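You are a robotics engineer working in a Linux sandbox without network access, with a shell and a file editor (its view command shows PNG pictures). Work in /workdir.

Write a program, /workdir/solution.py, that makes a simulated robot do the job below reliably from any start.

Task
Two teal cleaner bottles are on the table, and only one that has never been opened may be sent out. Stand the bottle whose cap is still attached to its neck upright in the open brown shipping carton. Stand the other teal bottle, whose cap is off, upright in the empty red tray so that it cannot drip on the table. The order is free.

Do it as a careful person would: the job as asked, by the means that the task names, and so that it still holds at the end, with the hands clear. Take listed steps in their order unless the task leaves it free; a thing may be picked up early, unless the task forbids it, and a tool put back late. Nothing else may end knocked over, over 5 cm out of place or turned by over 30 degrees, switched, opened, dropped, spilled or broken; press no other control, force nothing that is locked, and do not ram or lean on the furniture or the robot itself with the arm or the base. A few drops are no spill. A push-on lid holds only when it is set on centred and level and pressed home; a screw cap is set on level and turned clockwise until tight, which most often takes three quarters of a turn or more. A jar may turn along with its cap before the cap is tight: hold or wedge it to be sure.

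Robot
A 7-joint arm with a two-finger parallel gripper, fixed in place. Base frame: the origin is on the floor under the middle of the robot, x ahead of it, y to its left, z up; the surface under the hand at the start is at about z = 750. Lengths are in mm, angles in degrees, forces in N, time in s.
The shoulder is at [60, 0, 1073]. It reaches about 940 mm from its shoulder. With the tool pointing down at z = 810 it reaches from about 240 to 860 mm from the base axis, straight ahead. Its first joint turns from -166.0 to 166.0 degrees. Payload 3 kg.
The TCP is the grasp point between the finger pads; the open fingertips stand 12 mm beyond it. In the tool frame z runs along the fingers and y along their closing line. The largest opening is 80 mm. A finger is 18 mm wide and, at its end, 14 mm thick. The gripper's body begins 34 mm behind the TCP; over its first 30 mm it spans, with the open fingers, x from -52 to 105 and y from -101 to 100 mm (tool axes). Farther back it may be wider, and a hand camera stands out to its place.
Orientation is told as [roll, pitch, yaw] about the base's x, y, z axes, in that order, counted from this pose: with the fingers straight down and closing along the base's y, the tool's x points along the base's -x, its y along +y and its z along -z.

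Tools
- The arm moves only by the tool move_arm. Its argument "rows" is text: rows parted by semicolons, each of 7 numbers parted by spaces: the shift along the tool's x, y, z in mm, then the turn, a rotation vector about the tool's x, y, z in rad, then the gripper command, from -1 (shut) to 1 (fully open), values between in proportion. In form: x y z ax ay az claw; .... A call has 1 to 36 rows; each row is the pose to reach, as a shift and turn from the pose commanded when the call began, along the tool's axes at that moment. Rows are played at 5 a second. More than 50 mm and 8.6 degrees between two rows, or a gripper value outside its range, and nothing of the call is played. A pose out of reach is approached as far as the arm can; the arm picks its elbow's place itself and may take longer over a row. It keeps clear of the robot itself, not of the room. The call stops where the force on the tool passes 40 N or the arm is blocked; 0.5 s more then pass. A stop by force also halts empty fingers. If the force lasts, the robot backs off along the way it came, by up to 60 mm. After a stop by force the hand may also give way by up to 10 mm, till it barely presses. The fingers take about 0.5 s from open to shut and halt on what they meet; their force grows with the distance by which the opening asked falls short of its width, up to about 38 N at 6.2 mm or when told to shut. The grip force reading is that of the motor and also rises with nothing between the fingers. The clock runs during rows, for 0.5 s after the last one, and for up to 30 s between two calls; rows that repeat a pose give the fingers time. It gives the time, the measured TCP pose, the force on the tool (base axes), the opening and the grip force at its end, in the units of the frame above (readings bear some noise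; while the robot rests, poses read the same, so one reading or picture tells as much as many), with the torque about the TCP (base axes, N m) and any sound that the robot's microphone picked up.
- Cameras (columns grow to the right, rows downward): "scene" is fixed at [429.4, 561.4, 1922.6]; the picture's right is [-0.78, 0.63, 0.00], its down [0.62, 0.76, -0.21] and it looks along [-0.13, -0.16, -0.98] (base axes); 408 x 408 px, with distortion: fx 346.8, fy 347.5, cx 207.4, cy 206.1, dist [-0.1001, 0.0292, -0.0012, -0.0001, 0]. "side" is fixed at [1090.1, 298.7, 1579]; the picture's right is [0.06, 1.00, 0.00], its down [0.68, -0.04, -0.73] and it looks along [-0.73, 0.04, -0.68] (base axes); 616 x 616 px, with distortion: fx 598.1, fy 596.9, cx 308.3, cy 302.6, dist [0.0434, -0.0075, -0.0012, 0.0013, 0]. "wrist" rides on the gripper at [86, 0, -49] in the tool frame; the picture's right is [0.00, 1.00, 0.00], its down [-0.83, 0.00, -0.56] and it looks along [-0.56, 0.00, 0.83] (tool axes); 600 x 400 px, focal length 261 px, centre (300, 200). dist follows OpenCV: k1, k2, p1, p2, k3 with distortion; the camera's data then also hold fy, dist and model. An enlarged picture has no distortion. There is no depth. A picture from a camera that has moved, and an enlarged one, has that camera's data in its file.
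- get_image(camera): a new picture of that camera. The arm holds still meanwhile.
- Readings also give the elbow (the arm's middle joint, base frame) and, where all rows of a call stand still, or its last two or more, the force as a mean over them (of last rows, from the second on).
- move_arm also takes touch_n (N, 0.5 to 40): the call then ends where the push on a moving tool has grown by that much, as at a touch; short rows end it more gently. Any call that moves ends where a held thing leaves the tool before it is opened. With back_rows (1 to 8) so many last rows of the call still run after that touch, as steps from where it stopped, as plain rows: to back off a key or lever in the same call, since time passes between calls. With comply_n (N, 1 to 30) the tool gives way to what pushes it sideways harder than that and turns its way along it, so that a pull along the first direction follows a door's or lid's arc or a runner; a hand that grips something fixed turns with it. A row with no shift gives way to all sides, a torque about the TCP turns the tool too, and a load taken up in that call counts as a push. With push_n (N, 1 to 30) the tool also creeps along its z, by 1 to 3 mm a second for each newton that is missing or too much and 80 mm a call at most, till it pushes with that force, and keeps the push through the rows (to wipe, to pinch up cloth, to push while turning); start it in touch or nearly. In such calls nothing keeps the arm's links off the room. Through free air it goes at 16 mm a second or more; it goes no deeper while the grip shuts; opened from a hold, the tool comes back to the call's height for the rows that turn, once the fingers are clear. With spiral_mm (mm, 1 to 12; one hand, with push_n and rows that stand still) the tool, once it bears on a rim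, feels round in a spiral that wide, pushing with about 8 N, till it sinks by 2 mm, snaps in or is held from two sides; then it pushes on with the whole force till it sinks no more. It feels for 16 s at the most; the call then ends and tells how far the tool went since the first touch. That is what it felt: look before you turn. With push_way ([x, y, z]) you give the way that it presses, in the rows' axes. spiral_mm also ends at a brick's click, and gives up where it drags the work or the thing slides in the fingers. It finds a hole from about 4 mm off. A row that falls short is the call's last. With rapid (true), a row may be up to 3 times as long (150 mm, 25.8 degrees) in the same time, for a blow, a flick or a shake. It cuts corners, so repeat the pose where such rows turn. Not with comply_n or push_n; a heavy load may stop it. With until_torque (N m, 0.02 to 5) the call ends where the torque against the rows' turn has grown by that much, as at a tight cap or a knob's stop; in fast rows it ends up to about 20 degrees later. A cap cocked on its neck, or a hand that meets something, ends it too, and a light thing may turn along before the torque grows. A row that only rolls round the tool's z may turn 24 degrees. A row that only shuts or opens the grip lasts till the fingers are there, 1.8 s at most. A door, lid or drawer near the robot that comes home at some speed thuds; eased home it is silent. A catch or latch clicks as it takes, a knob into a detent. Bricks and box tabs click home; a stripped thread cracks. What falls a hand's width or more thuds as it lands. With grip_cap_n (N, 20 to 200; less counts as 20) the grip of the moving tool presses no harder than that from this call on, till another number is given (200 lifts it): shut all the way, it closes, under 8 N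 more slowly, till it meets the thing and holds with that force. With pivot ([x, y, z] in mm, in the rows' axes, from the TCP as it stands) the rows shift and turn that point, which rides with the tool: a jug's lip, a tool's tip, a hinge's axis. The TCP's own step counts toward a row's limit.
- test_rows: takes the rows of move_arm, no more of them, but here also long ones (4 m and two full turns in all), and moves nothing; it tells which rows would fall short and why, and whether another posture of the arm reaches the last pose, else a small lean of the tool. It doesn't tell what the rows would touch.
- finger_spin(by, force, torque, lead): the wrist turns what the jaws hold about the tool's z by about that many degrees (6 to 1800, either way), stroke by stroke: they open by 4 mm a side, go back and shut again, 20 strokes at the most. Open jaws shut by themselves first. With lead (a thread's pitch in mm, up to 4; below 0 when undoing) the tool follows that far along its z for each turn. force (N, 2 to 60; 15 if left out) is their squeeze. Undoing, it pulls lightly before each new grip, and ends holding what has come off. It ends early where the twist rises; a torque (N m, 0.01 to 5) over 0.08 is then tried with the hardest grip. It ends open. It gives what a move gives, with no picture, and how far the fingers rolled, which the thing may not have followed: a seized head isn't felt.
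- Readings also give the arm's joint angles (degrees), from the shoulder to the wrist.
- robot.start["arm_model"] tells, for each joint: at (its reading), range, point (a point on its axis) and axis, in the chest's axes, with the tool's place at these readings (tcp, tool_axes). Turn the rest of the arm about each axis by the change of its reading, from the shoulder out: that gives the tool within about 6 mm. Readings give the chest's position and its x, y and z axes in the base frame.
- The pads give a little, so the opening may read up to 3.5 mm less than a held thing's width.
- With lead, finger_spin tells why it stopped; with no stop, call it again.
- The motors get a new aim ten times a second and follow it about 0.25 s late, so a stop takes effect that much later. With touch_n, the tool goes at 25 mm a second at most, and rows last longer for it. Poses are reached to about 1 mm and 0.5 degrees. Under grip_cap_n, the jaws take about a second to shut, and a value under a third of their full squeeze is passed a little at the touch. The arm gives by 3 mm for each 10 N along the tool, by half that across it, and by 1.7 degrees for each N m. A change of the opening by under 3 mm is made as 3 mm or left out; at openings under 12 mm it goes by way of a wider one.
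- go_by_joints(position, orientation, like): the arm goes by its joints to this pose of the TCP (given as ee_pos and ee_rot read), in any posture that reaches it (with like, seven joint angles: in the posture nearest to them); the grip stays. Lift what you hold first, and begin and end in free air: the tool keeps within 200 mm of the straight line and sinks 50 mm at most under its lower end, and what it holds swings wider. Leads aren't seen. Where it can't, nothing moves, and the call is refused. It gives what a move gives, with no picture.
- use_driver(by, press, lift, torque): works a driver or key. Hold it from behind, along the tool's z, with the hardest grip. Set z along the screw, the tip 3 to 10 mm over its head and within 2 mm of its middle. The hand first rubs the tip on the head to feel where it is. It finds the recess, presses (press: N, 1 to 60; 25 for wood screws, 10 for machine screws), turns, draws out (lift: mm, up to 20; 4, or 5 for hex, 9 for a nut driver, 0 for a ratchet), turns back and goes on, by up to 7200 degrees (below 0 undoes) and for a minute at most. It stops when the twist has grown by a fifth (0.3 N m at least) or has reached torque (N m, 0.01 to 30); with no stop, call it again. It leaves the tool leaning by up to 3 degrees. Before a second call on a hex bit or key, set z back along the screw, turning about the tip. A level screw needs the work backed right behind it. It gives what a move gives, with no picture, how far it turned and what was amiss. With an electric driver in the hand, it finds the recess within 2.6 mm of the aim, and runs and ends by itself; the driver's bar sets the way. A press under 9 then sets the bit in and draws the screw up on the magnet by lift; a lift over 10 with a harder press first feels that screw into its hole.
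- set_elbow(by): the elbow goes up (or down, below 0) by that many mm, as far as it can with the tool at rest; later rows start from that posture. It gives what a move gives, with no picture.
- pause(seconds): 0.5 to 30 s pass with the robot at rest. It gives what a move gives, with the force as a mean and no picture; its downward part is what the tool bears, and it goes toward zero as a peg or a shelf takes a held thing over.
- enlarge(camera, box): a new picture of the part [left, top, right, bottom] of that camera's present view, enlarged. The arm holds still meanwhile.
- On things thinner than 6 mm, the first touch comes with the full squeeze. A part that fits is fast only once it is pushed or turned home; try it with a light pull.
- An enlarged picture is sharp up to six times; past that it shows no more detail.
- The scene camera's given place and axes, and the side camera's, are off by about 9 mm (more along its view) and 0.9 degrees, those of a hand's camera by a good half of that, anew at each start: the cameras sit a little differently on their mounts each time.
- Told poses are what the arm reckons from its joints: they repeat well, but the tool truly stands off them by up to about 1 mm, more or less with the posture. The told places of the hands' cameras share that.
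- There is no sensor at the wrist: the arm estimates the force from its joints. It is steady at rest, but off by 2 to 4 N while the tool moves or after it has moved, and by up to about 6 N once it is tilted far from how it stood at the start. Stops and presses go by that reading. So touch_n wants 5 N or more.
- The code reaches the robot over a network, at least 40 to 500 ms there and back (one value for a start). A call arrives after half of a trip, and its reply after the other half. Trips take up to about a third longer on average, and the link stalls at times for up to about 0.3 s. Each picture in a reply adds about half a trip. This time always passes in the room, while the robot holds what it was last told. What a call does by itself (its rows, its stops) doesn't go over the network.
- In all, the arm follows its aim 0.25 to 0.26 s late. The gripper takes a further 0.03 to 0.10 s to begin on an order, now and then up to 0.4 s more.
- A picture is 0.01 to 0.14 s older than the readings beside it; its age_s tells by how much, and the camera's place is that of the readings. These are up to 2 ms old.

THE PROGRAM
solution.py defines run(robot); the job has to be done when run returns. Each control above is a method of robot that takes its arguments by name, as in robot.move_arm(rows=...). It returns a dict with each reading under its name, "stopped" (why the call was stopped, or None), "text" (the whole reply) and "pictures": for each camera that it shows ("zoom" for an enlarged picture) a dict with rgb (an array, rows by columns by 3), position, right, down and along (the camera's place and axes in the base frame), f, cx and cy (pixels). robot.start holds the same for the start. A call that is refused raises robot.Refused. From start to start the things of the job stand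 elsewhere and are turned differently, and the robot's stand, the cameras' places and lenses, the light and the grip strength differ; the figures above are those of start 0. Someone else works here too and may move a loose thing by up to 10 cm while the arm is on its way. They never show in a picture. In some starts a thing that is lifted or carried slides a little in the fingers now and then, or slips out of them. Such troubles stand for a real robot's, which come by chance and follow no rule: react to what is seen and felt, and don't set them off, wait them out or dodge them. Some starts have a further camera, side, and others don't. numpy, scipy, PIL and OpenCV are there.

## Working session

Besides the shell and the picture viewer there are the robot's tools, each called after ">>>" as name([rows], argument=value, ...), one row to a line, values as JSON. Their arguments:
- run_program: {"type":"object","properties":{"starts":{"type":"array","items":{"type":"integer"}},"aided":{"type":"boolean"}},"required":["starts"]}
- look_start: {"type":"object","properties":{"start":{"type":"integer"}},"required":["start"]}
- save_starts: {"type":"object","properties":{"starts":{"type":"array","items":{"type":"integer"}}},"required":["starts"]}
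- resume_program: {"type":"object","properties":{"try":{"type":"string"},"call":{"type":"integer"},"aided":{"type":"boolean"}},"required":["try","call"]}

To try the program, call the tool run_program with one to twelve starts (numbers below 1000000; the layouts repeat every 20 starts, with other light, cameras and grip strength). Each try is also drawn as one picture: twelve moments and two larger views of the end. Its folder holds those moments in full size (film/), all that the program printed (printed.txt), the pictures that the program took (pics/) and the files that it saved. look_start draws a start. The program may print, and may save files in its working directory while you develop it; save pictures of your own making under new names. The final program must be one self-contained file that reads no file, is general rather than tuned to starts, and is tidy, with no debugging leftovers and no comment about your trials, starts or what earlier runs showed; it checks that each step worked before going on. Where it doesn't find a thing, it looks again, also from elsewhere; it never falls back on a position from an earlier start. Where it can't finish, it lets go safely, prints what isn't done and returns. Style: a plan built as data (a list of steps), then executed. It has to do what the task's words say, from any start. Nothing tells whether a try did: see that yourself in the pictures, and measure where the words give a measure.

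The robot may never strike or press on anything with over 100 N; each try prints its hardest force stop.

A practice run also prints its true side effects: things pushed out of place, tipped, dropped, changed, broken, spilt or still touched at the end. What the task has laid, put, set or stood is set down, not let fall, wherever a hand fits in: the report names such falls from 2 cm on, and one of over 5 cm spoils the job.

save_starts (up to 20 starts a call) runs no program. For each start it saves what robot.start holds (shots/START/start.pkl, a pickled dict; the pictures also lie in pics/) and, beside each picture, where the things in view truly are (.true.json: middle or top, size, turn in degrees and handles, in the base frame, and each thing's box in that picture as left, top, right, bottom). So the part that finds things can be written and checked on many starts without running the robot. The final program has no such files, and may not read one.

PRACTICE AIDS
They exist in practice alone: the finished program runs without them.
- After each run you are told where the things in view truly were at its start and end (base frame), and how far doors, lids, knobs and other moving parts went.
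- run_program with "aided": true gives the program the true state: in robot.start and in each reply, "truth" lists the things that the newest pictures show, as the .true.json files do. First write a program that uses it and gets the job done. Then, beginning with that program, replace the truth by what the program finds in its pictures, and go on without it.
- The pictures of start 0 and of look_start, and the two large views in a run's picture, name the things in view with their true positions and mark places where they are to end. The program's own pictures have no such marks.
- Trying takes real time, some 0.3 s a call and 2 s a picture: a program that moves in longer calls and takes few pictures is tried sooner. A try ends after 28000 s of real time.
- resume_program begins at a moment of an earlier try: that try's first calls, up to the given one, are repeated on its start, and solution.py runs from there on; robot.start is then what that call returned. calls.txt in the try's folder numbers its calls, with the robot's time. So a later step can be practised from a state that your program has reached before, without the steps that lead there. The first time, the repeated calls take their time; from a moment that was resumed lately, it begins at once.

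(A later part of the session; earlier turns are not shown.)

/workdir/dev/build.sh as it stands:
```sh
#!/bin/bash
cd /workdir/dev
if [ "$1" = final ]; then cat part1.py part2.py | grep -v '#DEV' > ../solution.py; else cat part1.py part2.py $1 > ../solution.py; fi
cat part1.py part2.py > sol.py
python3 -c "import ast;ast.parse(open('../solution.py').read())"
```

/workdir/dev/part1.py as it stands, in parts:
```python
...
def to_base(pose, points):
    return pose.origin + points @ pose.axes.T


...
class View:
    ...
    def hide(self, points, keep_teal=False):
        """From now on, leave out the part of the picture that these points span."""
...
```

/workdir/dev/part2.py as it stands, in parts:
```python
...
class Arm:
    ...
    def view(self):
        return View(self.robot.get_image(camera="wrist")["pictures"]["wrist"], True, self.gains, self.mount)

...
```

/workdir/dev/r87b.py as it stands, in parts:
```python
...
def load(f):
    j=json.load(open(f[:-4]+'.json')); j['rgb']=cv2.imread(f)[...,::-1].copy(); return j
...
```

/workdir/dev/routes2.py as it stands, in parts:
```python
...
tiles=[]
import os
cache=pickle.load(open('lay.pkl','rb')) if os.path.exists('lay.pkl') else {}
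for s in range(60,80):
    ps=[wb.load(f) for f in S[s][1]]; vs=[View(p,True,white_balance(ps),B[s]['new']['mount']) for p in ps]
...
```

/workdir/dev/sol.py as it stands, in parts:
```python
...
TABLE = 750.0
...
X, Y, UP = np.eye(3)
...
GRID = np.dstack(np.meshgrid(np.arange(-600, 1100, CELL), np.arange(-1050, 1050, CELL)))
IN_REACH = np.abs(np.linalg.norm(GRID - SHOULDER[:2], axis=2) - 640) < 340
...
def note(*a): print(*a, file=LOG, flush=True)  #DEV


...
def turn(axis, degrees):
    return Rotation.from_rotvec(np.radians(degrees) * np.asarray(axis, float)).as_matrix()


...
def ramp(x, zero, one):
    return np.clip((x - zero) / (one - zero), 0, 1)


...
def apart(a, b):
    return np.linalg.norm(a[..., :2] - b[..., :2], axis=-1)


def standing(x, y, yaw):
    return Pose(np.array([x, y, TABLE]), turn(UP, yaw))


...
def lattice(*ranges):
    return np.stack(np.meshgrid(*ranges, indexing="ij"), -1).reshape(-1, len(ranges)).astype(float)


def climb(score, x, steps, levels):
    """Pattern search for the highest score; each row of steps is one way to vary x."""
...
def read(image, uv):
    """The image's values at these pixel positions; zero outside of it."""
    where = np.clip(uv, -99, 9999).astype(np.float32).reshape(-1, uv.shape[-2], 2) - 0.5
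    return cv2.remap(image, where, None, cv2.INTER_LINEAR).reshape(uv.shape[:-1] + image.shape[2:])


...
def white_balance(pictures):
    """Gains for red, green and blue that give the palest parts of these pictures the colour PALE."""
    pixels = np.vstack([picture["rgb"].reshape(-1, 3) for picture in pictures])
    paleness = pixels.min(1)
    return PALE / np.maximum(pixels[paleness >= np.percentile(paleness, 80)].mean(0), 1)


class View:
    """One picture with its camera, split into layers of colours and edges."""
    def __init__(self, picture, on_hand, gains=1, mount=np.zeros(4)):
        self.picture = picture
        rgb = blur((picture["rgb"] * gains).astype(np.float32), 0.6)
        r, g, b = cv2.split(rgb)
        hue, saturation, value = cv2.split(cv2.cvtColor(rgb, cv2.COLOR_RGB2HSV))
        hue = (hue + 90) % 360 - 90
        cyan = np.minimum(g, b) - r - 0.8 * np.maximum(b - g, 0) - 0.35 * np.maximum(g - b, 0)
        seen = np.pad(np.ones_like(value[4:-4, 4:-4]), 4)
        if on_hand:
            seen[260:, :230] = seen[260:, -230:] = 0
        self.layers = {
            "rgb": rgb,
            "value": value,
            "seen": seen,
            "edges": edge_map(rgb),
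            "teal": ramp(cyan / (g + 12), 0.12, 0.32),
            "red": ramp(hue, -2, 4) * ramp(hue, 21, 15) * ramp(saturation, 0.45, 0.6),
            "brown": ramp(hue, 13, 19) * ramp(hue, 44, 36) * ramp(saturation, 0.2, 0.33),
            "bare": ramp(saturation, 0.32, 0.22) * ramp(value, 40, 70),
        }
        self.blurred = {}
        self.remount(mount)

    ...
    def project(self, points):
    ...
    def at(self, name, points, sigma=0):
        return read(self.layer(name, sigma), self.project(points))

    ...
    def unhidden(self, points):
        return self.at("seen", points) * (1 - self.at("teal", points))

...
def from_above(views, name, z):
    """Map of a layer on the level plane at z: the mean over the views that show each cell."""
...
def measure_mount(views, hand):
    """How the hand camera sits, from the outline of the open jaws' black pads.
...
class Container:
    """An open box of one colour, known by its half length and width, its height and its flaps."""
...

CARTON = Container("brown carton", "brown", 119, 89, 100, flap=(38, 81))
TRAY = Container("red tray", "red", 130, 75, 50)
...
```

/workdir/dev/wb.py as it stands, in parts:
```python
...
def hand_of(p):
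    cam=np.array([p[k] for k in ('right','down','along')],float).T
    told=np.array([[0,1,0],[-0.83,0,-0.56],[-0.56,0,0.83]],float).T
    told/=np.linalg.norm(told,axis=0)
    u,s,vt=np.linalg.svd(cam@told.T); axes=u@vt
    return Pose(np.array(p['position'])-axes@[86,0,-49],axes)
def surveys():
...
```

```bash
cd /workdir; python3 - <<'E'
import json,glob
for s in list(range(20)):
    seen={}
    for ss in [s]+[1000+s+20*k for k in range(8)]:
      for f in glob.glob(f'shots/{ss}/pics/*.true.json'):
        d=json.load(open(f))
        for t in d['things']:
            if 'centre' in t and 'flap' not in t['name'] and 'carton' not in t['name']:
                seen[(t['name'],tuple(t['centre']))]=t
    print(s,[(k[0],k[1],t.get('size'),t.get('tilt')) for k,t in seen.items() if 'bottle' not in k[0] and not(k[0]=='lid' and k[1][2]>900)])
E
```

```text
0 [('paper roll', (474.0, 622.0, 778.0), [52.0, 52.0, 57.0], 0), ('report', (629.0, 516.0, 760.0), [140.0, 216.0, 7.0], 0), ('report', (629.0, 516.0, 753.0), [140.0, 216.0, 7.0], 0), ('lid', (318.0, 672.0, 762.0), [40.0, 40.0, 24.0], 0), ('ink pad', (764.0, 325.0, 756.0), [110.0, 72.0, 13.0], 0), ('outgoing post tray', (89.0, 710.0, 775.0), [150.0, 260.0, 50.0], 0), ('staple strip', (417.0, 686.0, 755.0), [13.0, 60.0, 11.0], 0)]
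1 [('lid', (353.0, 707.0, 762.0), [40.0, 40.0, 24.0], 0), ('paper roll', (509.0, 658.0, 778.0), [52.0, 52.0, 57.0], 0), ('lid', (354.0, 707.0, 762.0), [40.0, 40.0, 24.0], 0), ('report', (665.0, 552.0, 760.0), [140.0, 216.0, 7.0], 0), ('report', (665.0, 552.0, 753.0), [140.0, 216.0, 7.0], 0), ('staple strip', (453.0, 721.0, 755.0), [13.0, 60.0, 11.0], 0), ('ink pad', (799.0, 361.0, 756.0), [110.0, 72.0, 13.0], 0)]
2 [('lid', (354.0, 778.0, 762.0), [40.0, 40.0, 24.0], 0), ('paper roll', (509.0, 728.0, 778.0), [52.0, 52.0, 57.0], 0)]
3 [('paper roll', (438.0, 658.0, 778.0), [52.0, 52.0, 57.0], 0), ('report', (594.0, 552.0, 760.0), [140.0, 216.0, 7.0], 0), ('report', (594.0, 552.0, 753.0), [140.0, 216.0, 7.0], 0), ('lid', (283.0, 707.0, 762.0), [40.0, 40.0, 24.0], 0), ('ink pad', (728.0, 361.0, 756.0), [110.0, 72.0, 13.0], 0), ('rubber stamp', (749.0, 467.0, 786.0), [52.0, 28.0, 72.0], 0), ('outgoing post tray', (80.0, 752.0, 775.0), [150.0, 260.0, 50.0], 0)]
4 []
5 [('report', (810.0, -30.0, 760.0), [140.0, 216.0, 7.0], 0), ('outgoing post tray', (521.0, 597.0, 775.0), [150.0, 260.0, 50.0], 0), ('lid', (700.0, 300.0, 762.0), [40.0, 40.0, 24.0], 0), ('paper roll', (775.0, 155.0, 778.0), [52.0, 52.0, 57.0], 0)]
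6 [('lid', (318.0, 672.0, 762.0), [40.0, 40.0, 24.0], 0), ('paper roll', (474.0, 622.0, 778.0), [52.0, 52.0, 57.0], 0), ('staple strip', (417.0, 686.0, 755.0), [13.0, 60.0, 11.0], 0), ('report', (629.0, 516.0, 760.0), [140.0, 216.0, 7.0], 0), ('report', (629.0, 516.0, 753.0), [140.0, 216.0, 7.0], 0), ('ink pad', (764.0, 325.0, 756.0), [110.0, 72.0, 13.0], 0)]
7 [('outgoing post tray', (155.0, 689.0, 775.0), [150.0, 260.0, 50.0], 0), ('lid', (353.0, 707.0, 762.0), [40.0, 40.0, 24.0], 0)]
8 [('outgoing post tray', (112.0, 755.0, 775.0), [150.0, 260.0, 50.0], 0), ('paper roll', (509.0, 658.0, 778.0), [52.0, 52.0, 57.0], 0), ('lid', (353.0, 707.0, 762.0), [40.0, 40.0, 24.0], 0), ('staple strip', (452.0, 721.0, 755.0), [13.0, 60.0, 11.0], 0), ('report', (665.0, 552.0, 760.0), [140.0, 216.0, 7.0], 0), ('report', (665.0, 552.0, 753.0), [140.0, 216.0, 7.0], 0), ('ink pad', (799.0, 361.0, 756.0), [110.0, 72.0, 13.0], 0)]
9 [('lid', (283.0, 707.0, 762.0), [40.0, 40.0, 24.0], 0), ('paper roll', (438.0, 658.0, 778.0), [52.0, 52.0, 57.0], 0), ('report', (594.0, 552.0, 760.0), [140.0, 216.0, 7.0], 0), ('report', (594.0, 552.0, 753.0), [140.0, 216.0, 7.0], 0), ('staple strip', (382.0, 721.0, 755.0), [13.0, 60.0, 11.0], 0), ('ink pad', (728.0, 361.0, 756.0), [110.0, 72.0, 13.0], 0), ('outgoing post tray', (28.0, 762.0, 775.0), [150.0, 260.0, 50.0], 0)]
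10 [('ink pad', (764.0, 325.0, 756.0), [110.0, 72.0, 13.0], 0), ('report', (629.0, 516.0, 760.0), [140.0, 216.0, 7.0], 0), ('report', (629.0, 516.0, 753.0), [140.0, 216.0, 7.0], 0), ('rubber stamp', (785.0, 431.0, 786.0), [52.0, 28.0, 72.0], 0), ('rubber stamp', (838.0, 378.0, 786.0), [52.0, 28.0, 72.0], 0), ('paper roll', (474.0, 622.0, 778.0), [52.0, 52.0, 57.0], 0), ('outgoing post tray', (109.0, 721.0, 775.0), [150.0, 260.0, 50.0], 0), ('lid', (318.0, 672.0, 762.0), [40.0, 40.0, 24.0], 0), ('outgoing post tray', (110.0, 721.0, 775.0), [150.0, 260.0, 50.0], 0), ('staple strip', (417.0, 686.0, 755.0), [13.0, 60.0, 11.0], 0)]
11 [('paper roll', (474.0, 622.0, 778.0), [52.0, 52.0, 57.0], 0), ('report', (629.0, 516.0, 760.0), [140.0, 216.0, 7.0], 0), ('report', (629.0, 516.0, 753.0), [140.0, 216.0, 7.0], 0), ('lid', (318.0, 672.0, 762.0), [40.0, 40.0, 24.0], 0), ('outgoing post tray', (124.0, 670.0, 775.0), [150.0, 260.0, 50.0], 0), ('staple strip', (417.0, 686.0, 755.0), [13.0, 60.0, 11.0], 0)]
12 [('outgoing post tray', (54.0, 825.0, 775.0), [150.0, 260.0, 50.0], 0)]
13 [('lid', (389.0, 743.0, 762.0), [40.0, 40.0, 24.0], 0)]
14 [('paper roll', (474.0, 693.0, 778.0), [52.0, 52.0, 57.0], 0), ('report', (629.0, 587.0, 760.0), [140.0, 216.0, 7.0], 0), ('report', (629.0, 587.0, 753.0), [140.0, 216.0, 7.0], 0), ('lid', (318.0, 742.0, 762.0), [40.0, 40.0, 24.0], 0), ('staple strip', (417.0, 757.0, 755.0), [13.0, 60.0, 11.0], 0)]
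15 [('lid', (424.0, 707.0, 762.0), [40.0, 40.0, 24.0], 0), ('paper roll', (580.0, 658.0, 778.0), [52.0, 52.0, 57.0], 0), ('outgoing post tray', (211.0, 751.0, 775.0), [150.0, 260.0, 50.0], 0)]
16 [('ink pad', (764.0, 396.0, 756.0), [110.0, 72.0, 13.0], 0)]
17 [('outgoing post tray', (80.0, 834.0, 775.0), [150.0, 260.0, 50.0], 0), ('lid', (354.0, 707.0, 762.0), [40.0, 40.0, 24.0], 0), ('paper roll', (509.0, 658.0, 778.0), [52.0, 52.0, 57.0], 0), ('staple strip', (453.0, 721.0, 755.0), [13.0, 60.0, 11.0], 0)]
18 [('outgoing post tray', (144.0, 687.0, 775.0), [150.0, 260.0, 50.0], 0), ('paper roll', (509.0, 587.0, 778.0), [52.0, 52.0, 57.0], 0), ('lid', (354.0, 636.0, 762.0), [40.0, 40.0, 24.0], 0), ('staple strip', (453.0, 651.0, 755.0), [13.0, 60.0, 11.0], 0), ('report', (665.0, 481.0, 760.0), [140.0, 216.0, 7.0], 0), ('report', (665.0, 481.0, 753.0), [140.0, 216.0, 7.0], 0), ('pencil', (435.0, 753.0, 753.0), [8.0, 7.0, 176.0], 90), ('lid', (353.0, 636.0, 762.0), [40.0, 40.0, 24.0], 0)]
19 [('paper roll', (474.0, 622.0, 778.0), [52.0, 52.0, 57.0], 0), ('lid', (318.0, 672.0, 762.0), [40.0, 40.0, 24.0], 0), ('report', (629.0, 516.0, 760.0), [140.0, 216.0, 7.0], 0), ('report', (629.0, 516.0, 753.0), [140.0, 216.0, 7.0], 0)]
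```

```bash
cd /workdir; python3 - <<'E'
from PIL import Image
import glob
out=Image.new('RGB',(4*480,5*320))
for k,s in enumerate(range(93,113)):
    d=[x for x in glob.glob(f'runs/*_start{s}') if x.split('/')[1][:3] in('096','102')][0]
    fs=sorted(glob.glob(d+'/pics/*wrist.png'))
    im=Image.open(fs[5]).convert('RGB') if len(fs)>5 else None
    out.paste(im.resize((480,320)),((k%4)*480,(k//4)*320))
out.save('view/caps.png')
E
```

```text
(no output)
```

View /workdir/view/caps.png

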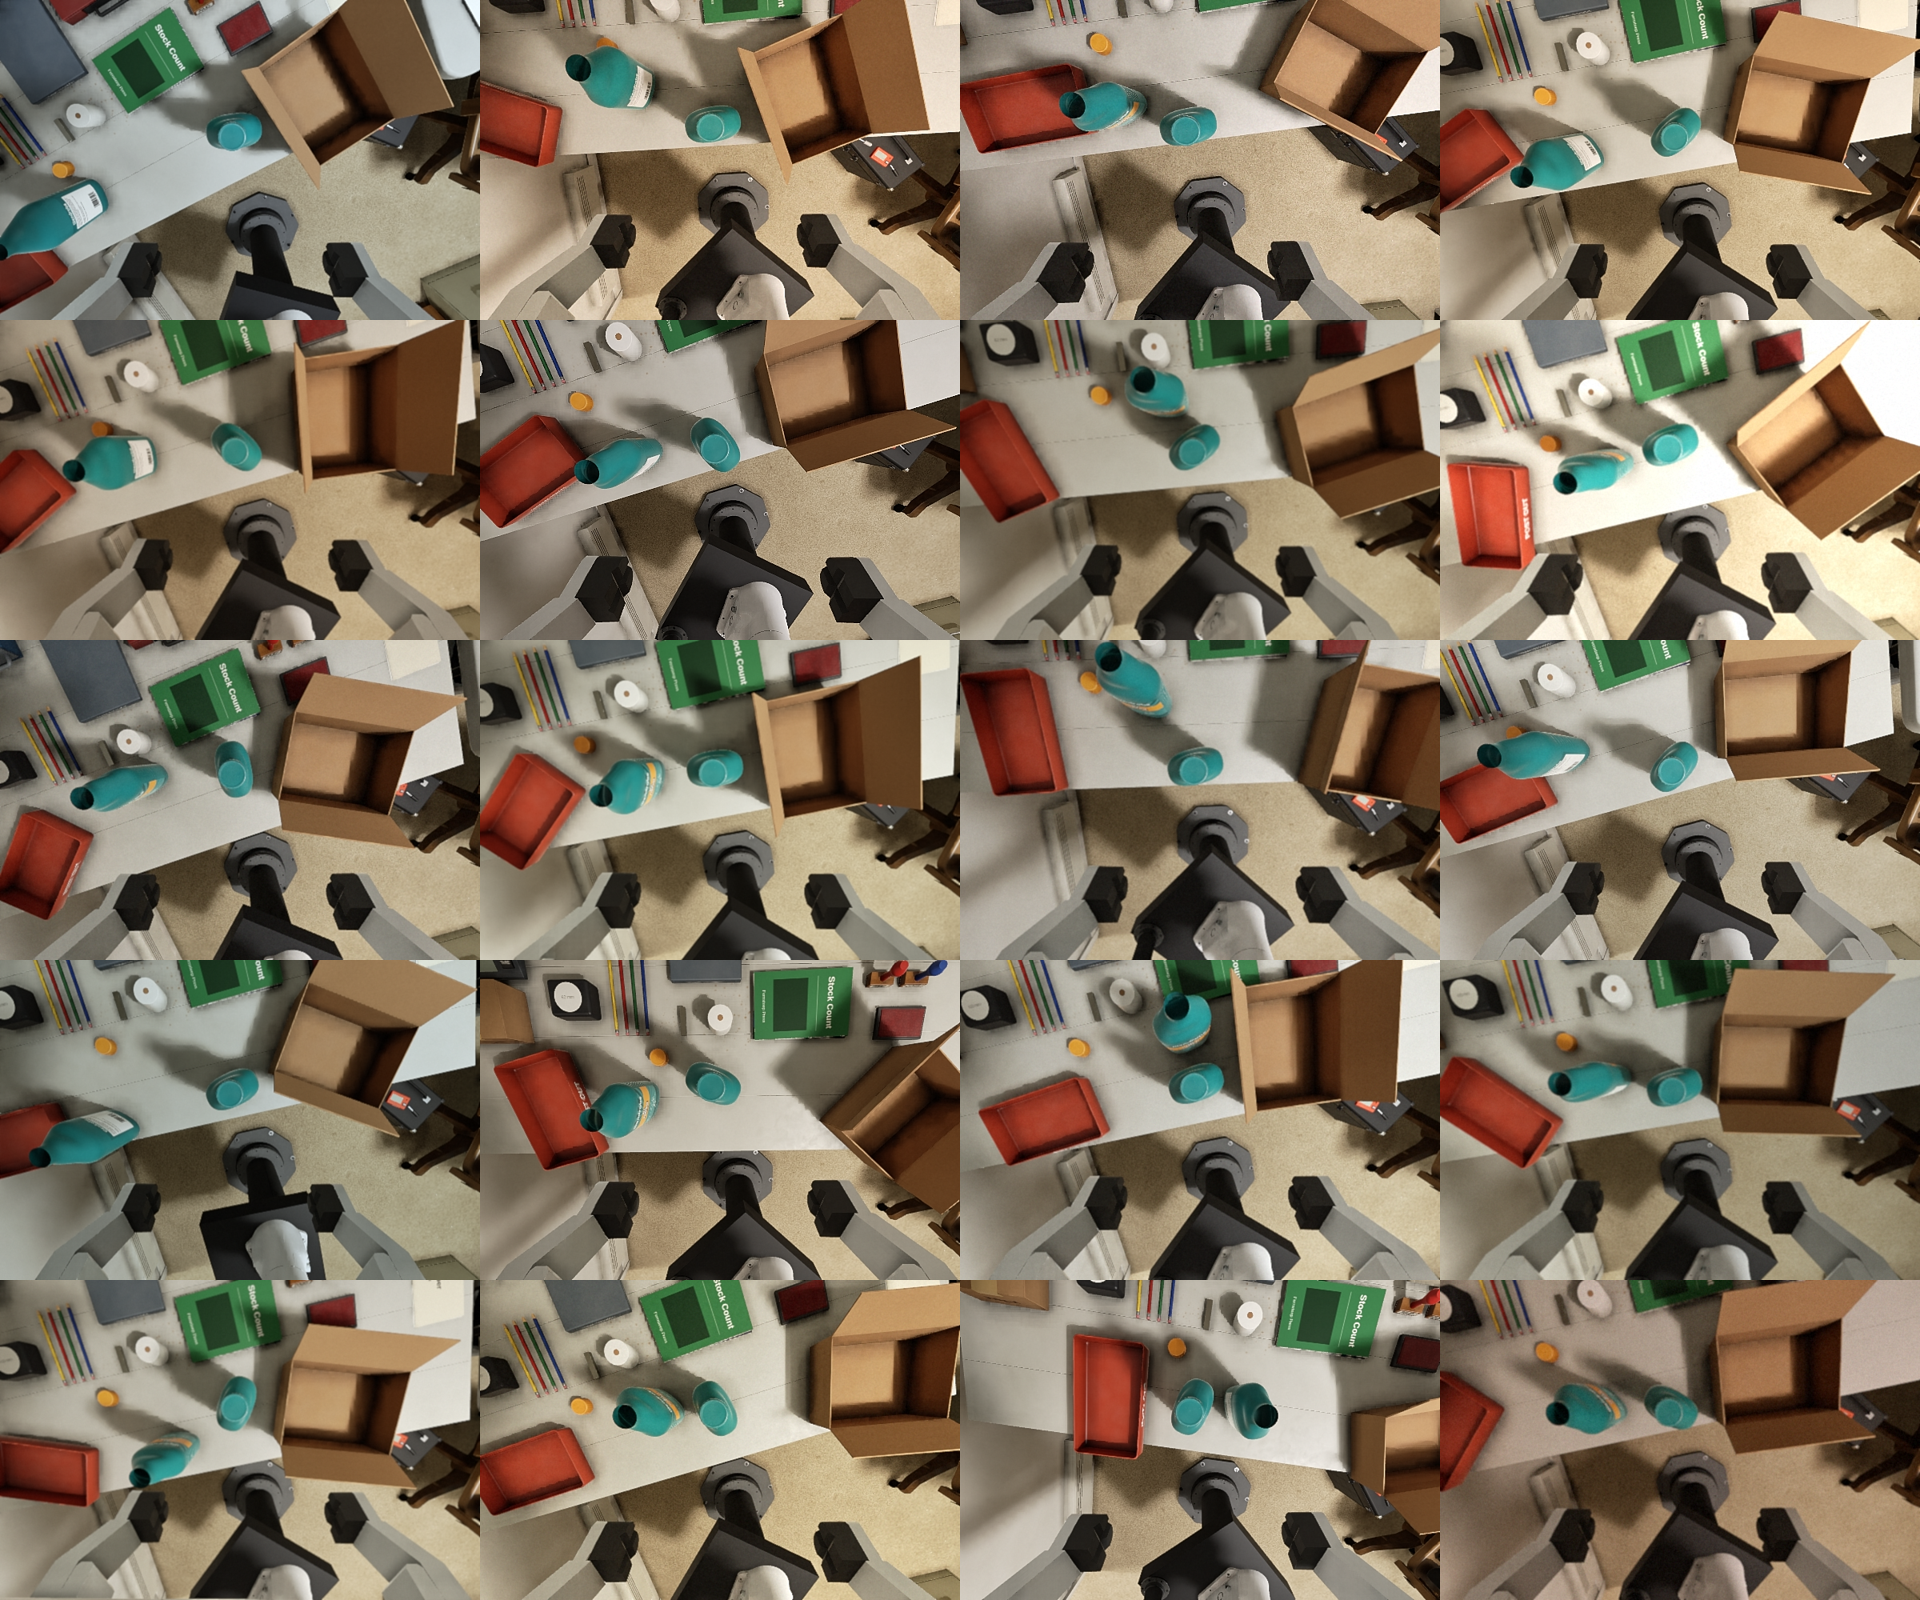

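```bash
cd /workdir/dev; cat pics.py; sed -n 1,50p bench.py; ls ../runs/102_start111/pics | head -12; cat ../runs/102_start111/pics/007_wrist.json 2>/dev/null | head -30; nproc
```

```text
import json,re,numpy as np,cv2
from sol import *
def mount_of(run):
    for l in open(f'../runs/{run}/log.txt'):
        if l.startswith('mount'): return np.array(l[l.index('[')+1:l.index(']')].split(),float)
def pic(run,n,cam='wrist'):
    j=json.load(open(f'../runs/{run}/pics/{n:03d}_{cam}.json'))
    j['rgb']=cv2.imread(f'../runs/{run}/pics/{n:03d}_{cam}.png')[...,::-1].copy()
    return j
def view(run,n,mount=None):
    return View(pic(run,n),True,mount_of(run) if mount is None else mount)
import sys,pickle,numpy as np
from multiprocessing import Pool
import wb, sol, final_v83 as old
sol.note=lambda *a:None
def one(item):
    n,(d,fs)=item; ps=[wb.load(f) for f in fs]; hand=wb.hand_of(ps[-1]); out={}
    poses={}
    for tag,M in (('new',sol),('old',old)):
        if tag=='new':
            g=M.white_balance(ps); vs=[M.View(p,True,g) for p in ps]
        else: vs=[M.View(p,True) for p in ps]
        mount,c=M.measure_mount(vs,hand)
        for v in vs: v.remount(mount)
        r={'contrast':c,'mount':mount}
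        for k in ('CAPPED','OPEN','CARTON','TRAY'):
            th=getattr(M,k)
            if tag=='new': poses[k]=th.search(vs)
            p=poses[k]
            if p is None: r[k+' found']=0; continue
            r[k+' found']=1
            if k in('CAPPED','OPEN'):
                p,v=th.refine(vs,p,M.ON_TABLE); r[k+' match']=v; r[k+' fill']=th.filled(vs,M.to_base(p,th.core)); r[k+' cap']=abs(M.cap_evidence(vs,p))
            else:
                f=th.fit(vs,p); r[k+' edges']=f.on_edges; r[k+' colour']=f.in_colour
            r[k+' pos']=p.origin
        r['teal area']=-np.mean([v.layers['teal'].sum() for v in vs])
        out[tag]=r
    return n,out
if __name__=='__main__':
    import cv2; cv2.setNumThreads(1)
    with Pool(2) as P: res=dict(P.map(one,sorted(wb.surveys().items()),1))
    pickle.dump(res,open('bench.pkl','wb'))
    for k in res[0]['new']:
        if k=='mount' or 'pos' in k: continue
        for tag in ('old','new'):
            v=sorted((float(r[tag][k]),n) for n,r in res.items() if k in r[tag])
            print(f'{k:14s}{tag}',' '.join('%.2f@%d'%x for x in v[:5]),'med %.2f'%v[len(v)//2][0])
    print(np.abs([r['new']['mount']-r['old']['mount'] for r in res.values()]).max(0))
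000_scene.json
000_scene.png
000_side.json
000_side.png
000_wrist.json
000_wrist.png
006_wrist.json
006_wrist.png
008_wrist.json
008_wrist.png
011_wrist.json
011_wrist.png
2
```

```bash
cd /workdir/dev; cat wb.py | head -50; ./build.sh; cat > capdata.py <<'E'
import pickle,glob,json,numpy as np,wb,sol
from multiprocessing import Pool
sol.note=lambda *a:None
def truth(s):
    s%=20
    for ss in [s]+[1000+s+20*k for k in range(8)]:
      for f in glob.glob(f'../shots/{ss}/pics/*.true.json'):
        for t in json.load(open(f))['things']:
            if t['name']=='lid' and t['centre'][2]<800: return np.array(t['centre'])
def one(item):
    n,(d,fs)=item; ps=[wb.load(f) for f in fs]; hand=wb.hand_of(ps[-1])
    g=sol.white_balance(ps); vs=[sol.View(p,True,g) for p in ps]
    mount,c=sol.measure_mount(vs,hand)
    return n,(d,fs,g,mount,truth(n))
if __name__=='__main__':
    import cv2; cv2.setNumThreads(1)
    with Pool(2) as P: res=dict(P.map(one,sorted(wb.surveys().items()),1))
    pickle.dump(res,open('capdata.pkl','wb')); print(len(res),sum(r[4] is not None for r in res.values()))
E
time python3 capdata.py
```

```text
import json,numpy as np,cv2,sys,glob,re,pickle,os
from final_v83 import *
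def load(f):
    j=json.load(open(f[:-4]+'.json')); j['rgb']=cv2.imread(f)[...,::-1].copy(); return j
def hand_of(p):
    cam=np.array([p[k] for k in ('right','down','along')],float).T
    told=np.array([[0,1,0],[-0.83,0,-0.56],[-0.56,0,0.83]],float).T
    told/=np.linalg.norm(told,axis=0)
    u,s,vt=np.linalg.svd(cam@told.T); axes=u@vt
    return Pose(np.array(p['position'])-axes@[86,0,-49],axes)
def surveys():
    out={}
    for d in sorted(glob.glob('../runs/*_start*')):
        n=int(re.search(r'start(\d+)',d).group(1))
        fs=[f for f in sorted(glob.glob(d+'/pics/*_wrist.png')) if '000_' not in f][:3]
        if len(fs)<3: continue
        js=[json.load(open(f[:-4]+'.json')) for f in fs]
        if all(abs(j['position'][2]-1338)<8 for j in js): out[n]=(d,fs)
    return out
if __name__=='__main__':
    S=surveys(); print(len(S))
    res={}
    for n,(d,fs) in sorted(S.items()):
        ps=[load(f) for f in fs]; vs=[View(p,True) for p in ps]
        b=bearing(np.array(ps[1]['position']))
        pts=np.array([polar(r,b+a,TABLE) for r in range(480,760,8) for a in np.arange(-30,30,1.0)])
        px=np.vstack([v.at('rgb',pts)[v.at('seen',pts)>0.9] for v in vs])
        g=px.min(1); t=np.median(px[g>np.percentile(g,60)],0)
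        fin=np.vstack([v.layers['rgb'][350:385,x:x+30].reshape(-1,3) for v in vs for x in (90,480)])
        f=np.median(fin,0)
        res[n]=(t,f)
        print(n,t.round(),(t/t[1]).round(2)[[0,2]],'finger',(f/f[1]).round(2)[[0,2]])
    T=np.array([t/t[1] for t,f in res.values()]); print(np.percentile(T,[0,5,25,50,75,95,100],axis=0).round(3))
122 101
real	0m18.572s
user	0m30.052s
sys	0m5.468s
```

```bash
cd /workdir/dev; cat > capcol.py <<'E'
import pickle,numpy as np,wb,sol,cv2
from sol import *
D=pickle.load(open('capdata.pkl','rb'))
rows=[];tiles=[]
for n,(d,fs,g,m,t) in D.items():
    if t is None: continue
    vs=[View(wb.load(f),True,g,m) for f in fs]
    pts=np.r_[t[:2],774]+lattice([-8,0,8],[-8,0,8],[0])
    for v in vs:
        rgb=np.median(v.at('rgb',pts),0)
        h=cv2.cvtColor(rgb[None,None].astype(np.float32),cv2.COLOR_RGB2HSV)[0,0]
        if h[0]<60 and h[1]>.4: rows.append(h)
        if len(tiles)<120:
            uv=v.project(np.r_[t[:2],770]); im=cv2.getRectSubPix(np.clip(v.layers['rgb'],0,255).astype(np.uint8),(40,40),tuple(map(float,uv)))
            tiles.append(cv2.resize(im,(100,100),interpolation=cv2.INTER_CUBIC))
print(len(rows)); print(np.percentile(rows,[0,2,10,50,90,98,100],axis=0).round(2))
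cv2.imwrite('../view/captiles.png',np.vstack([np.hstack(tiles[i:i+15]) for i in range(0,120,15)])[...,::-1])
E
python3 capcol.py
```

```text
265
[[ 27.85   0.45 102.  ]
 [ 28.25   0.61 125.74]
 [ 28.93   0.75 140.08]
 [ 33.63   0.79 191.92]
 [ 37.77   0.84 223.08]
 [ 40.06   0.86 233.05]
 [ 57.16   0.89 237.73]]
```

View /workdir/view/captiles.png

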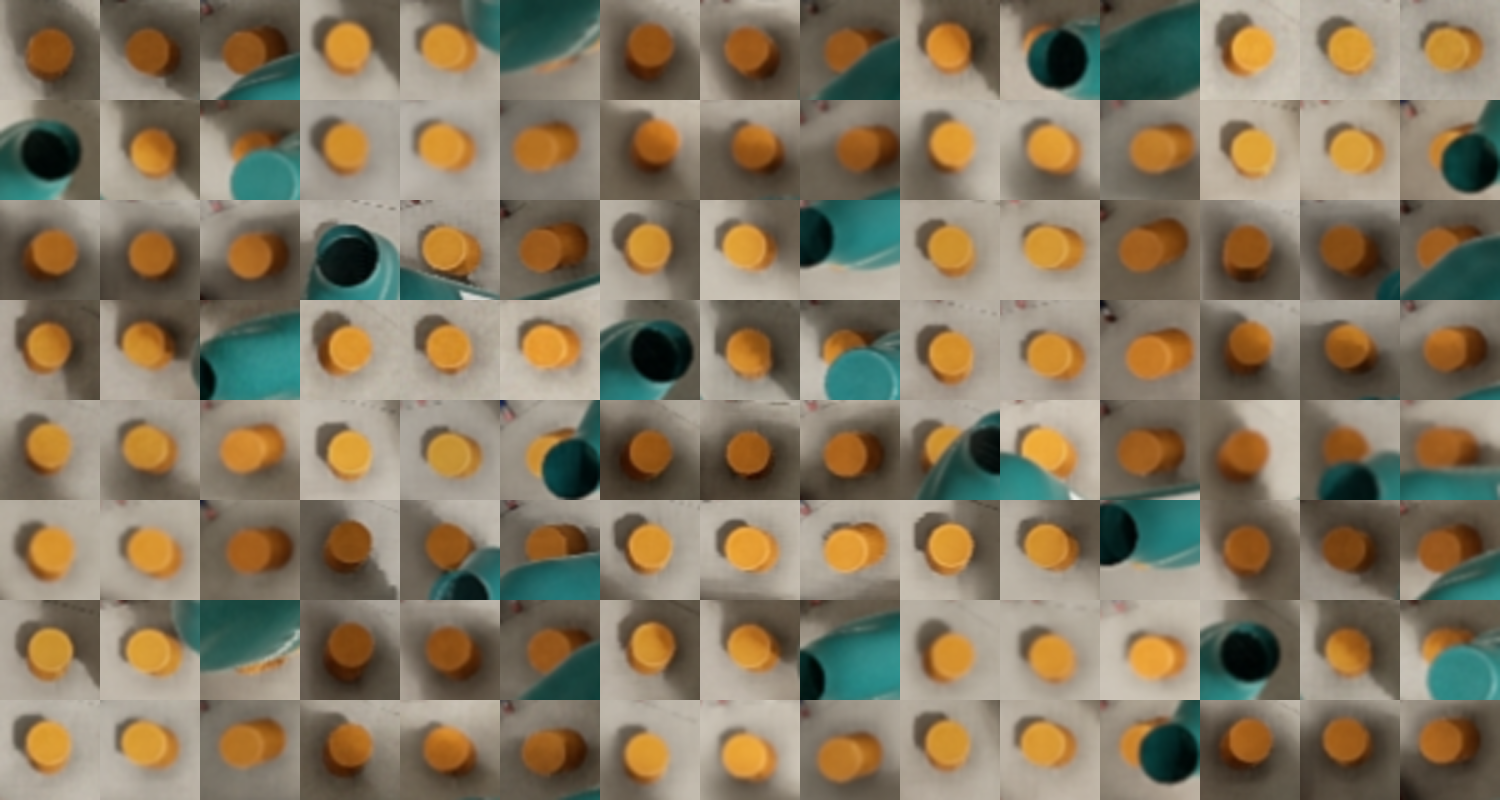

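```bash
cd /workdir/dev; cp part1.py part1_v102.py; cp part2.py part2_light.py; cp part2_edge.py part2.py
python3 - <<'E'
p=open('part1.py').read()
p=p.replace('''            "bare": ramp(saturation''','''            "orange": ramp(hue, 18, 24) * ramp(hue, 48, 42) * ramp(saturation, 0.5, 0.72),
            "bare": ramp(saturation''')
p=p.replace('''CARTON = Container(''','''class Cap:
    """A loose orange cap that stands on the table."""

    def __init__(self, name, width, height):
        self.name, self.neck_width, self.top = name, width, height
        rim = np.array([turn(UP, angle) @ X for angle in range(0, 360, 20)]) * width / 2
        self.rings = np.array([rim, rim + height * UP])
        self.walls = np.vstack(self.rings)
        self.halo = 2 * rim + height / 2 * UP

    def match(self, views, spots):
        """For each spot: the share of a cap there that shows orange, less that of its surroundings."""
        def orange(offsets):
            points = np.c_[spots, np.full(len(spots), TABLE)][:, None] + offsets
            shown = sum(view.unhidden(points).mean(-1) for view in views)
            return sum(view.at("orange", points).mean(-1) for view in views) / np.maximum(shown, 0.8)

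        return orange(self.walls * [0.85, 0.85, 1]) - 2 * orange(self.halo)

    def search(self, views):
        """Where the cap stands in the views, or None."""
        spots = GRID[IN_REACH & (from_above(views, "orange", TABLE + self.top) > 0.2)][:30000]
        return self.confirm(views, standing(*spots[self.match(views, spots).argmax()], 0)) if len(spots) else None

    def confirm(self, views, lead):
        """The best pose near the lead, or None if the views don't bear it out."""
        spot, value = climb(lambda x: self.match(views, x[None])[0], lead.origin[:2], [4, 4], 4)
        note(self.name, np.round(spot, 1), round(value, 2))  #DEV
        return standing(*spot, 0) if value > 0.55 else None


CARTON = Container(''')
p=p.rstrip('\n')+'\nLOOSE_CAP = Cap("loose cap", 39, 24)\n'
open('part1.py','w').write(p)
E
./build.sh; cat > captest.py <<'E'
import pickle,numpy as np,wb,sol,cv2,time
from sol import *
sol.note=lambda *a:None
D=pickle.load(open('capdata.pkl','rb'))
R=[]
for n,(d,fs,g,m,t) in D.items():
    vs=[View(wb.load(f),True,g,m) for f in fs]
    t0=time.time(); p=LOOSE_CAP.search(vs); dt=time.time()-t0
    spots=GRID[IN_REACH & (from_above(vs,"orange",TABLE+24)>0.2)]
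    sc=LOOSE_CAP.match(vs,spots); best=spots[sc.argmax()]
    second=sc[apart(spots,best)>40].max(initial=-1)
    v=LOOSE_CAP.match(vs,(p.origin[:2] if p else best)[None])[0]
    R.append((n,v,second,np.nan if t is None else apart(p.origin if p else best,t),dt,len(spots)))
R=np.array(R); np.set_printoptions(suppress=True,precision=2)
print('lowest',R[np.argsort(R[:,1])[:8]]); print('second',R[np.argsort(-R[:,2])[:6]]); print('err',R[np.argsort(-np.nan_to_num(R[:,3]))[:6]]); print(np.nanmedian(R,0))
E
python3 captest.py
```

```text
lowest [[  84.      0.45    0.27     nan    0.07 4078.  ]
 [1144.      0.47    0.34     nan    0.05 2736.  ]
 [   6.      0.48    0.3     6.      0.05 3349.  ]
 [  24.      0.52    0.38     nan    0.05 2559.  ]
 [  64.      0.55    0.38     nan    0.05 2325.  ]
 [ 104.      0.56    0.45     nan    0.05 2514.  ]
 [  44.      0.56    0.25     nan    0.05 2475.  ]
 [ 106.      0.56    0.34    4.72    0.05 3092.  ]]
second [[ 105.      0.75    0.72    0.5     0.05 1781.  ]
 [  27.      1.16    0.7     6.36    0.08 4499.  ]
 [1035.      0.76    0.69  996.87    0.04 2279.  ]
 [ 113.      0.69    0.64    5.02    0.07 4839.  ]
 [  81.      0.72    0.64    7.21    0.05 2752.  ]
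 [  85.      0.64    0.61    0.71    0.04 1412.  ]]
err [[1035.      0.76    0.69  996.87    0.04 2279.  ]
 [  79.      0.77    0.43   64.78    0.05 2657.  ]
 [  97.      0.7     0.37   55.92    0.06 3208.  ]
 [  95.      0.69    0.38   10.2     0.04 2025.  ]
 [  49.      0.88    0.45    8.08    0.04 2064.  ]
 [  53.      0.61    0.5     7.78    0.06 3799.  ]]
[  66.5     0.76    0.39    3.61    0.05 2885.  ]
```

```bash
cd /workdir/dev; cat > capv.py <<'E'
import pickle,numpy as np,wb,sol,cv2,sys
from sol import *
sol.note=lambda *a:None
D=pickle.load(open('capdata.pkl','rb'))
rows=[]
for n in map(int,sys.argv[1:]):
    d,fs,g,m,t=D[n]
    vs=[View(wb.load(f),True,g,m) for f in fs]
    spots=GRID[IN_REACH & (from_above(vs,"orange",TABLE+24)>0.2)]
    sc=LOOSE_CAP.match(vs,spots); best=spots[sc.argmax()]
    far=apart(spots,best)>40; sec=spots[far][sc[far].argmax()]
    ims=[]
    for v in vs:
        im=np.clip(v.layers['rgb'],0,255).astype(np.uint8).copy()
        im[...,2]=np.maximum(im[...,2],255*v.layers['orange'])
        for s,c in((best,(0,255,0)),(sec,(255,255,0))):
            cv2.circle(im,tuple(v.project(np.r_[s,762]).astype(int).tolist()),22,c,1)
        cv2.putText(im,str(n),(5,395),0,.7,(255,255,0),2)
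        ims.append(im)
    rows.append(np.hstack(ims))
cv2.imwrite('../view/capv.png',np.vstack(rows)[...,::-1])
E
python3 capv.py 84 6 105 27 1035
```

```text
(no output)
```

View /workdir/view/capv.png

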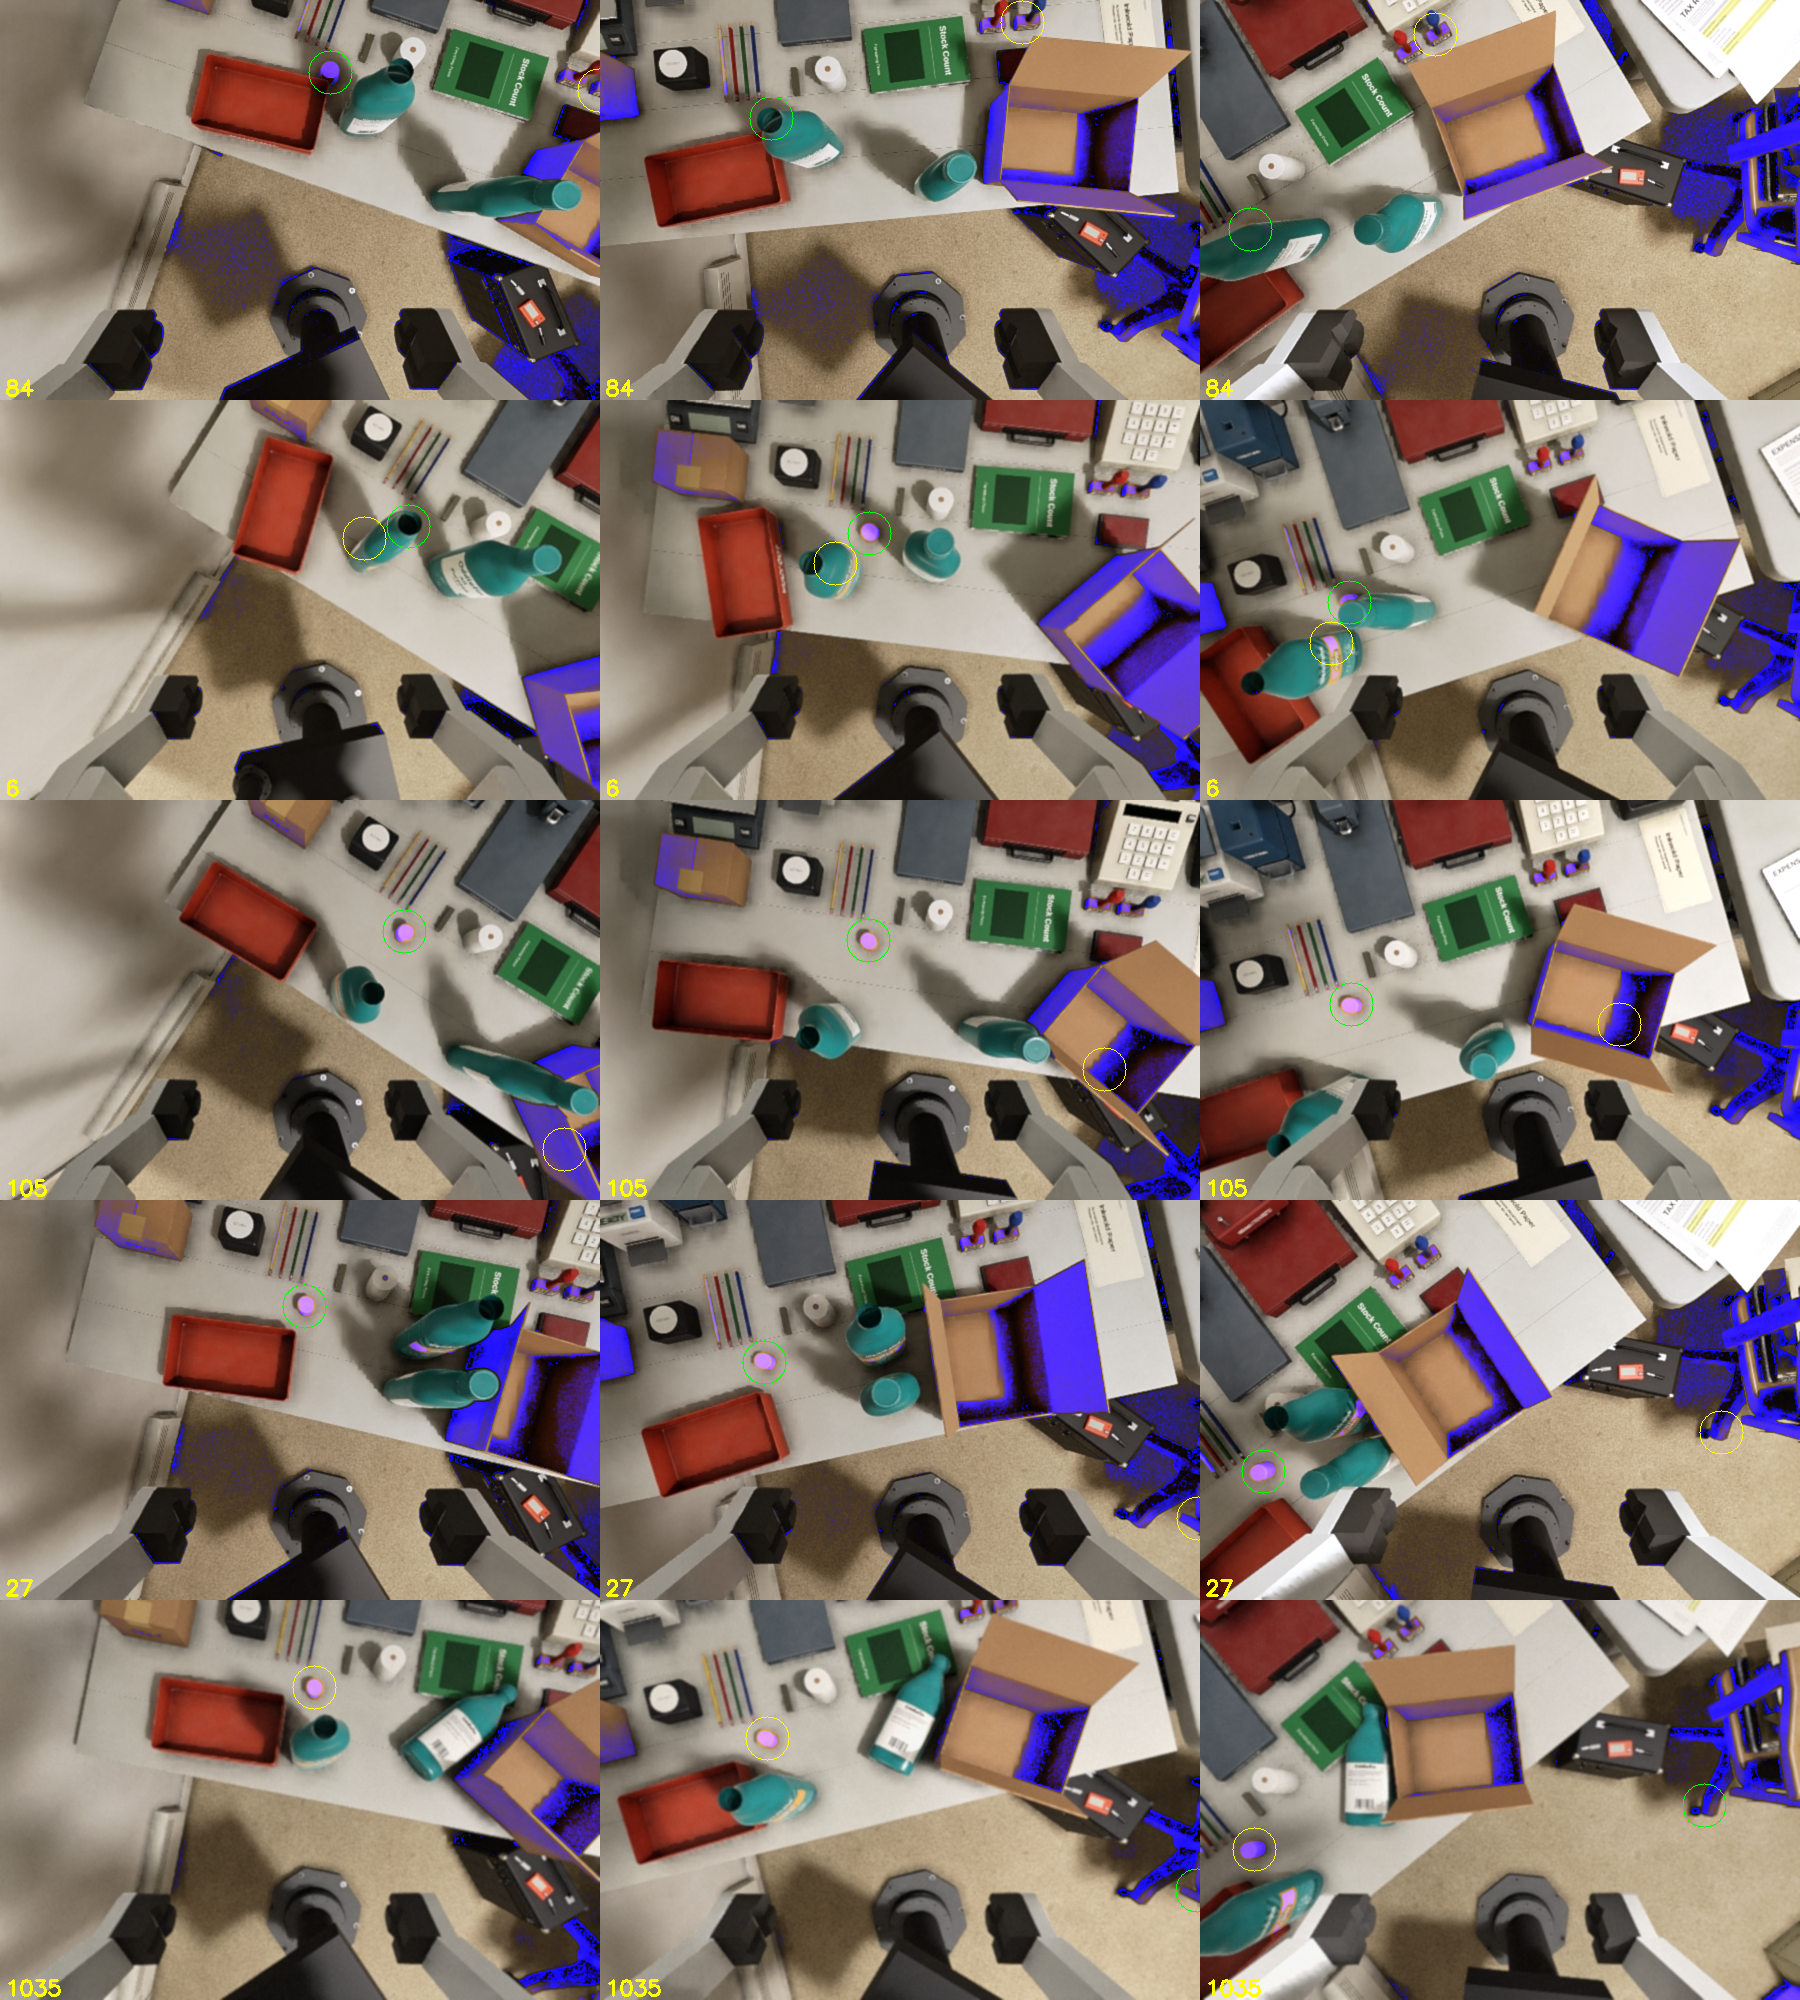

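```bash
cd /workdir/dev; python3 - <<'E'
p=open('part1.py').read()
p=p.replace('''ramp(hue, 18, 24) * ramp(hue, 48, 42) * ramp(saturation, 0.5, 0.72),''','''ramp(hue, 18, 24) * ramp(hue, 48, 42) * ramp(saturation, 0.5, 0.68) * ramp(value, 70, 100),''')
p=p.replace('''            shown = sum(view.unhidden(points).mean(-1) for view in views)
            return sum(view.at("orange", points).mean(-1) for view in views) / np.maximum(shown, 0.8)

        return orange(self.walls * [0.85, 0.85, 1]) - 2 * orange(self.halo)''','''            shown = np.array([view.unhidden(points) for view in views])
            found = shown * [view.at("orange", points) for view in views]
            return found.sum(0).mean(-1) / np.maximum(shown.sum(0).mean(-1), 0.8)

        return orange(self.walls * [0.75, 0.75, 1]) - 3 * orange(self.halo)''')
open('part1.py','w').write(p)
s=open('captest.py').read()
s=s.replace("    t0=time.time()","""    if n not in K: K[n]={k:getattr(sol,k).search(vs) for k in('CAPPED','OPEN','CARTON','TRAY')}
    for k,pose in K[n].items():
        if pose and k!='TRAY':
            for v in vs: v.hide(to_base(pose,getattr(sol,k).walls))
    t0=time.time()""").replace("R=[]","import os\nK=pickle.load(open('capk.pkl','rb')) if os.path.exists('capk.pkl') else {}\nR=[]")+"pickle.dump(K,open('capk.pkl','wb'))\n"
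open('captest.py','w').write(s)
E
./build.sh; timeout 570 python3 captest.py
```

```text
(no output)
```

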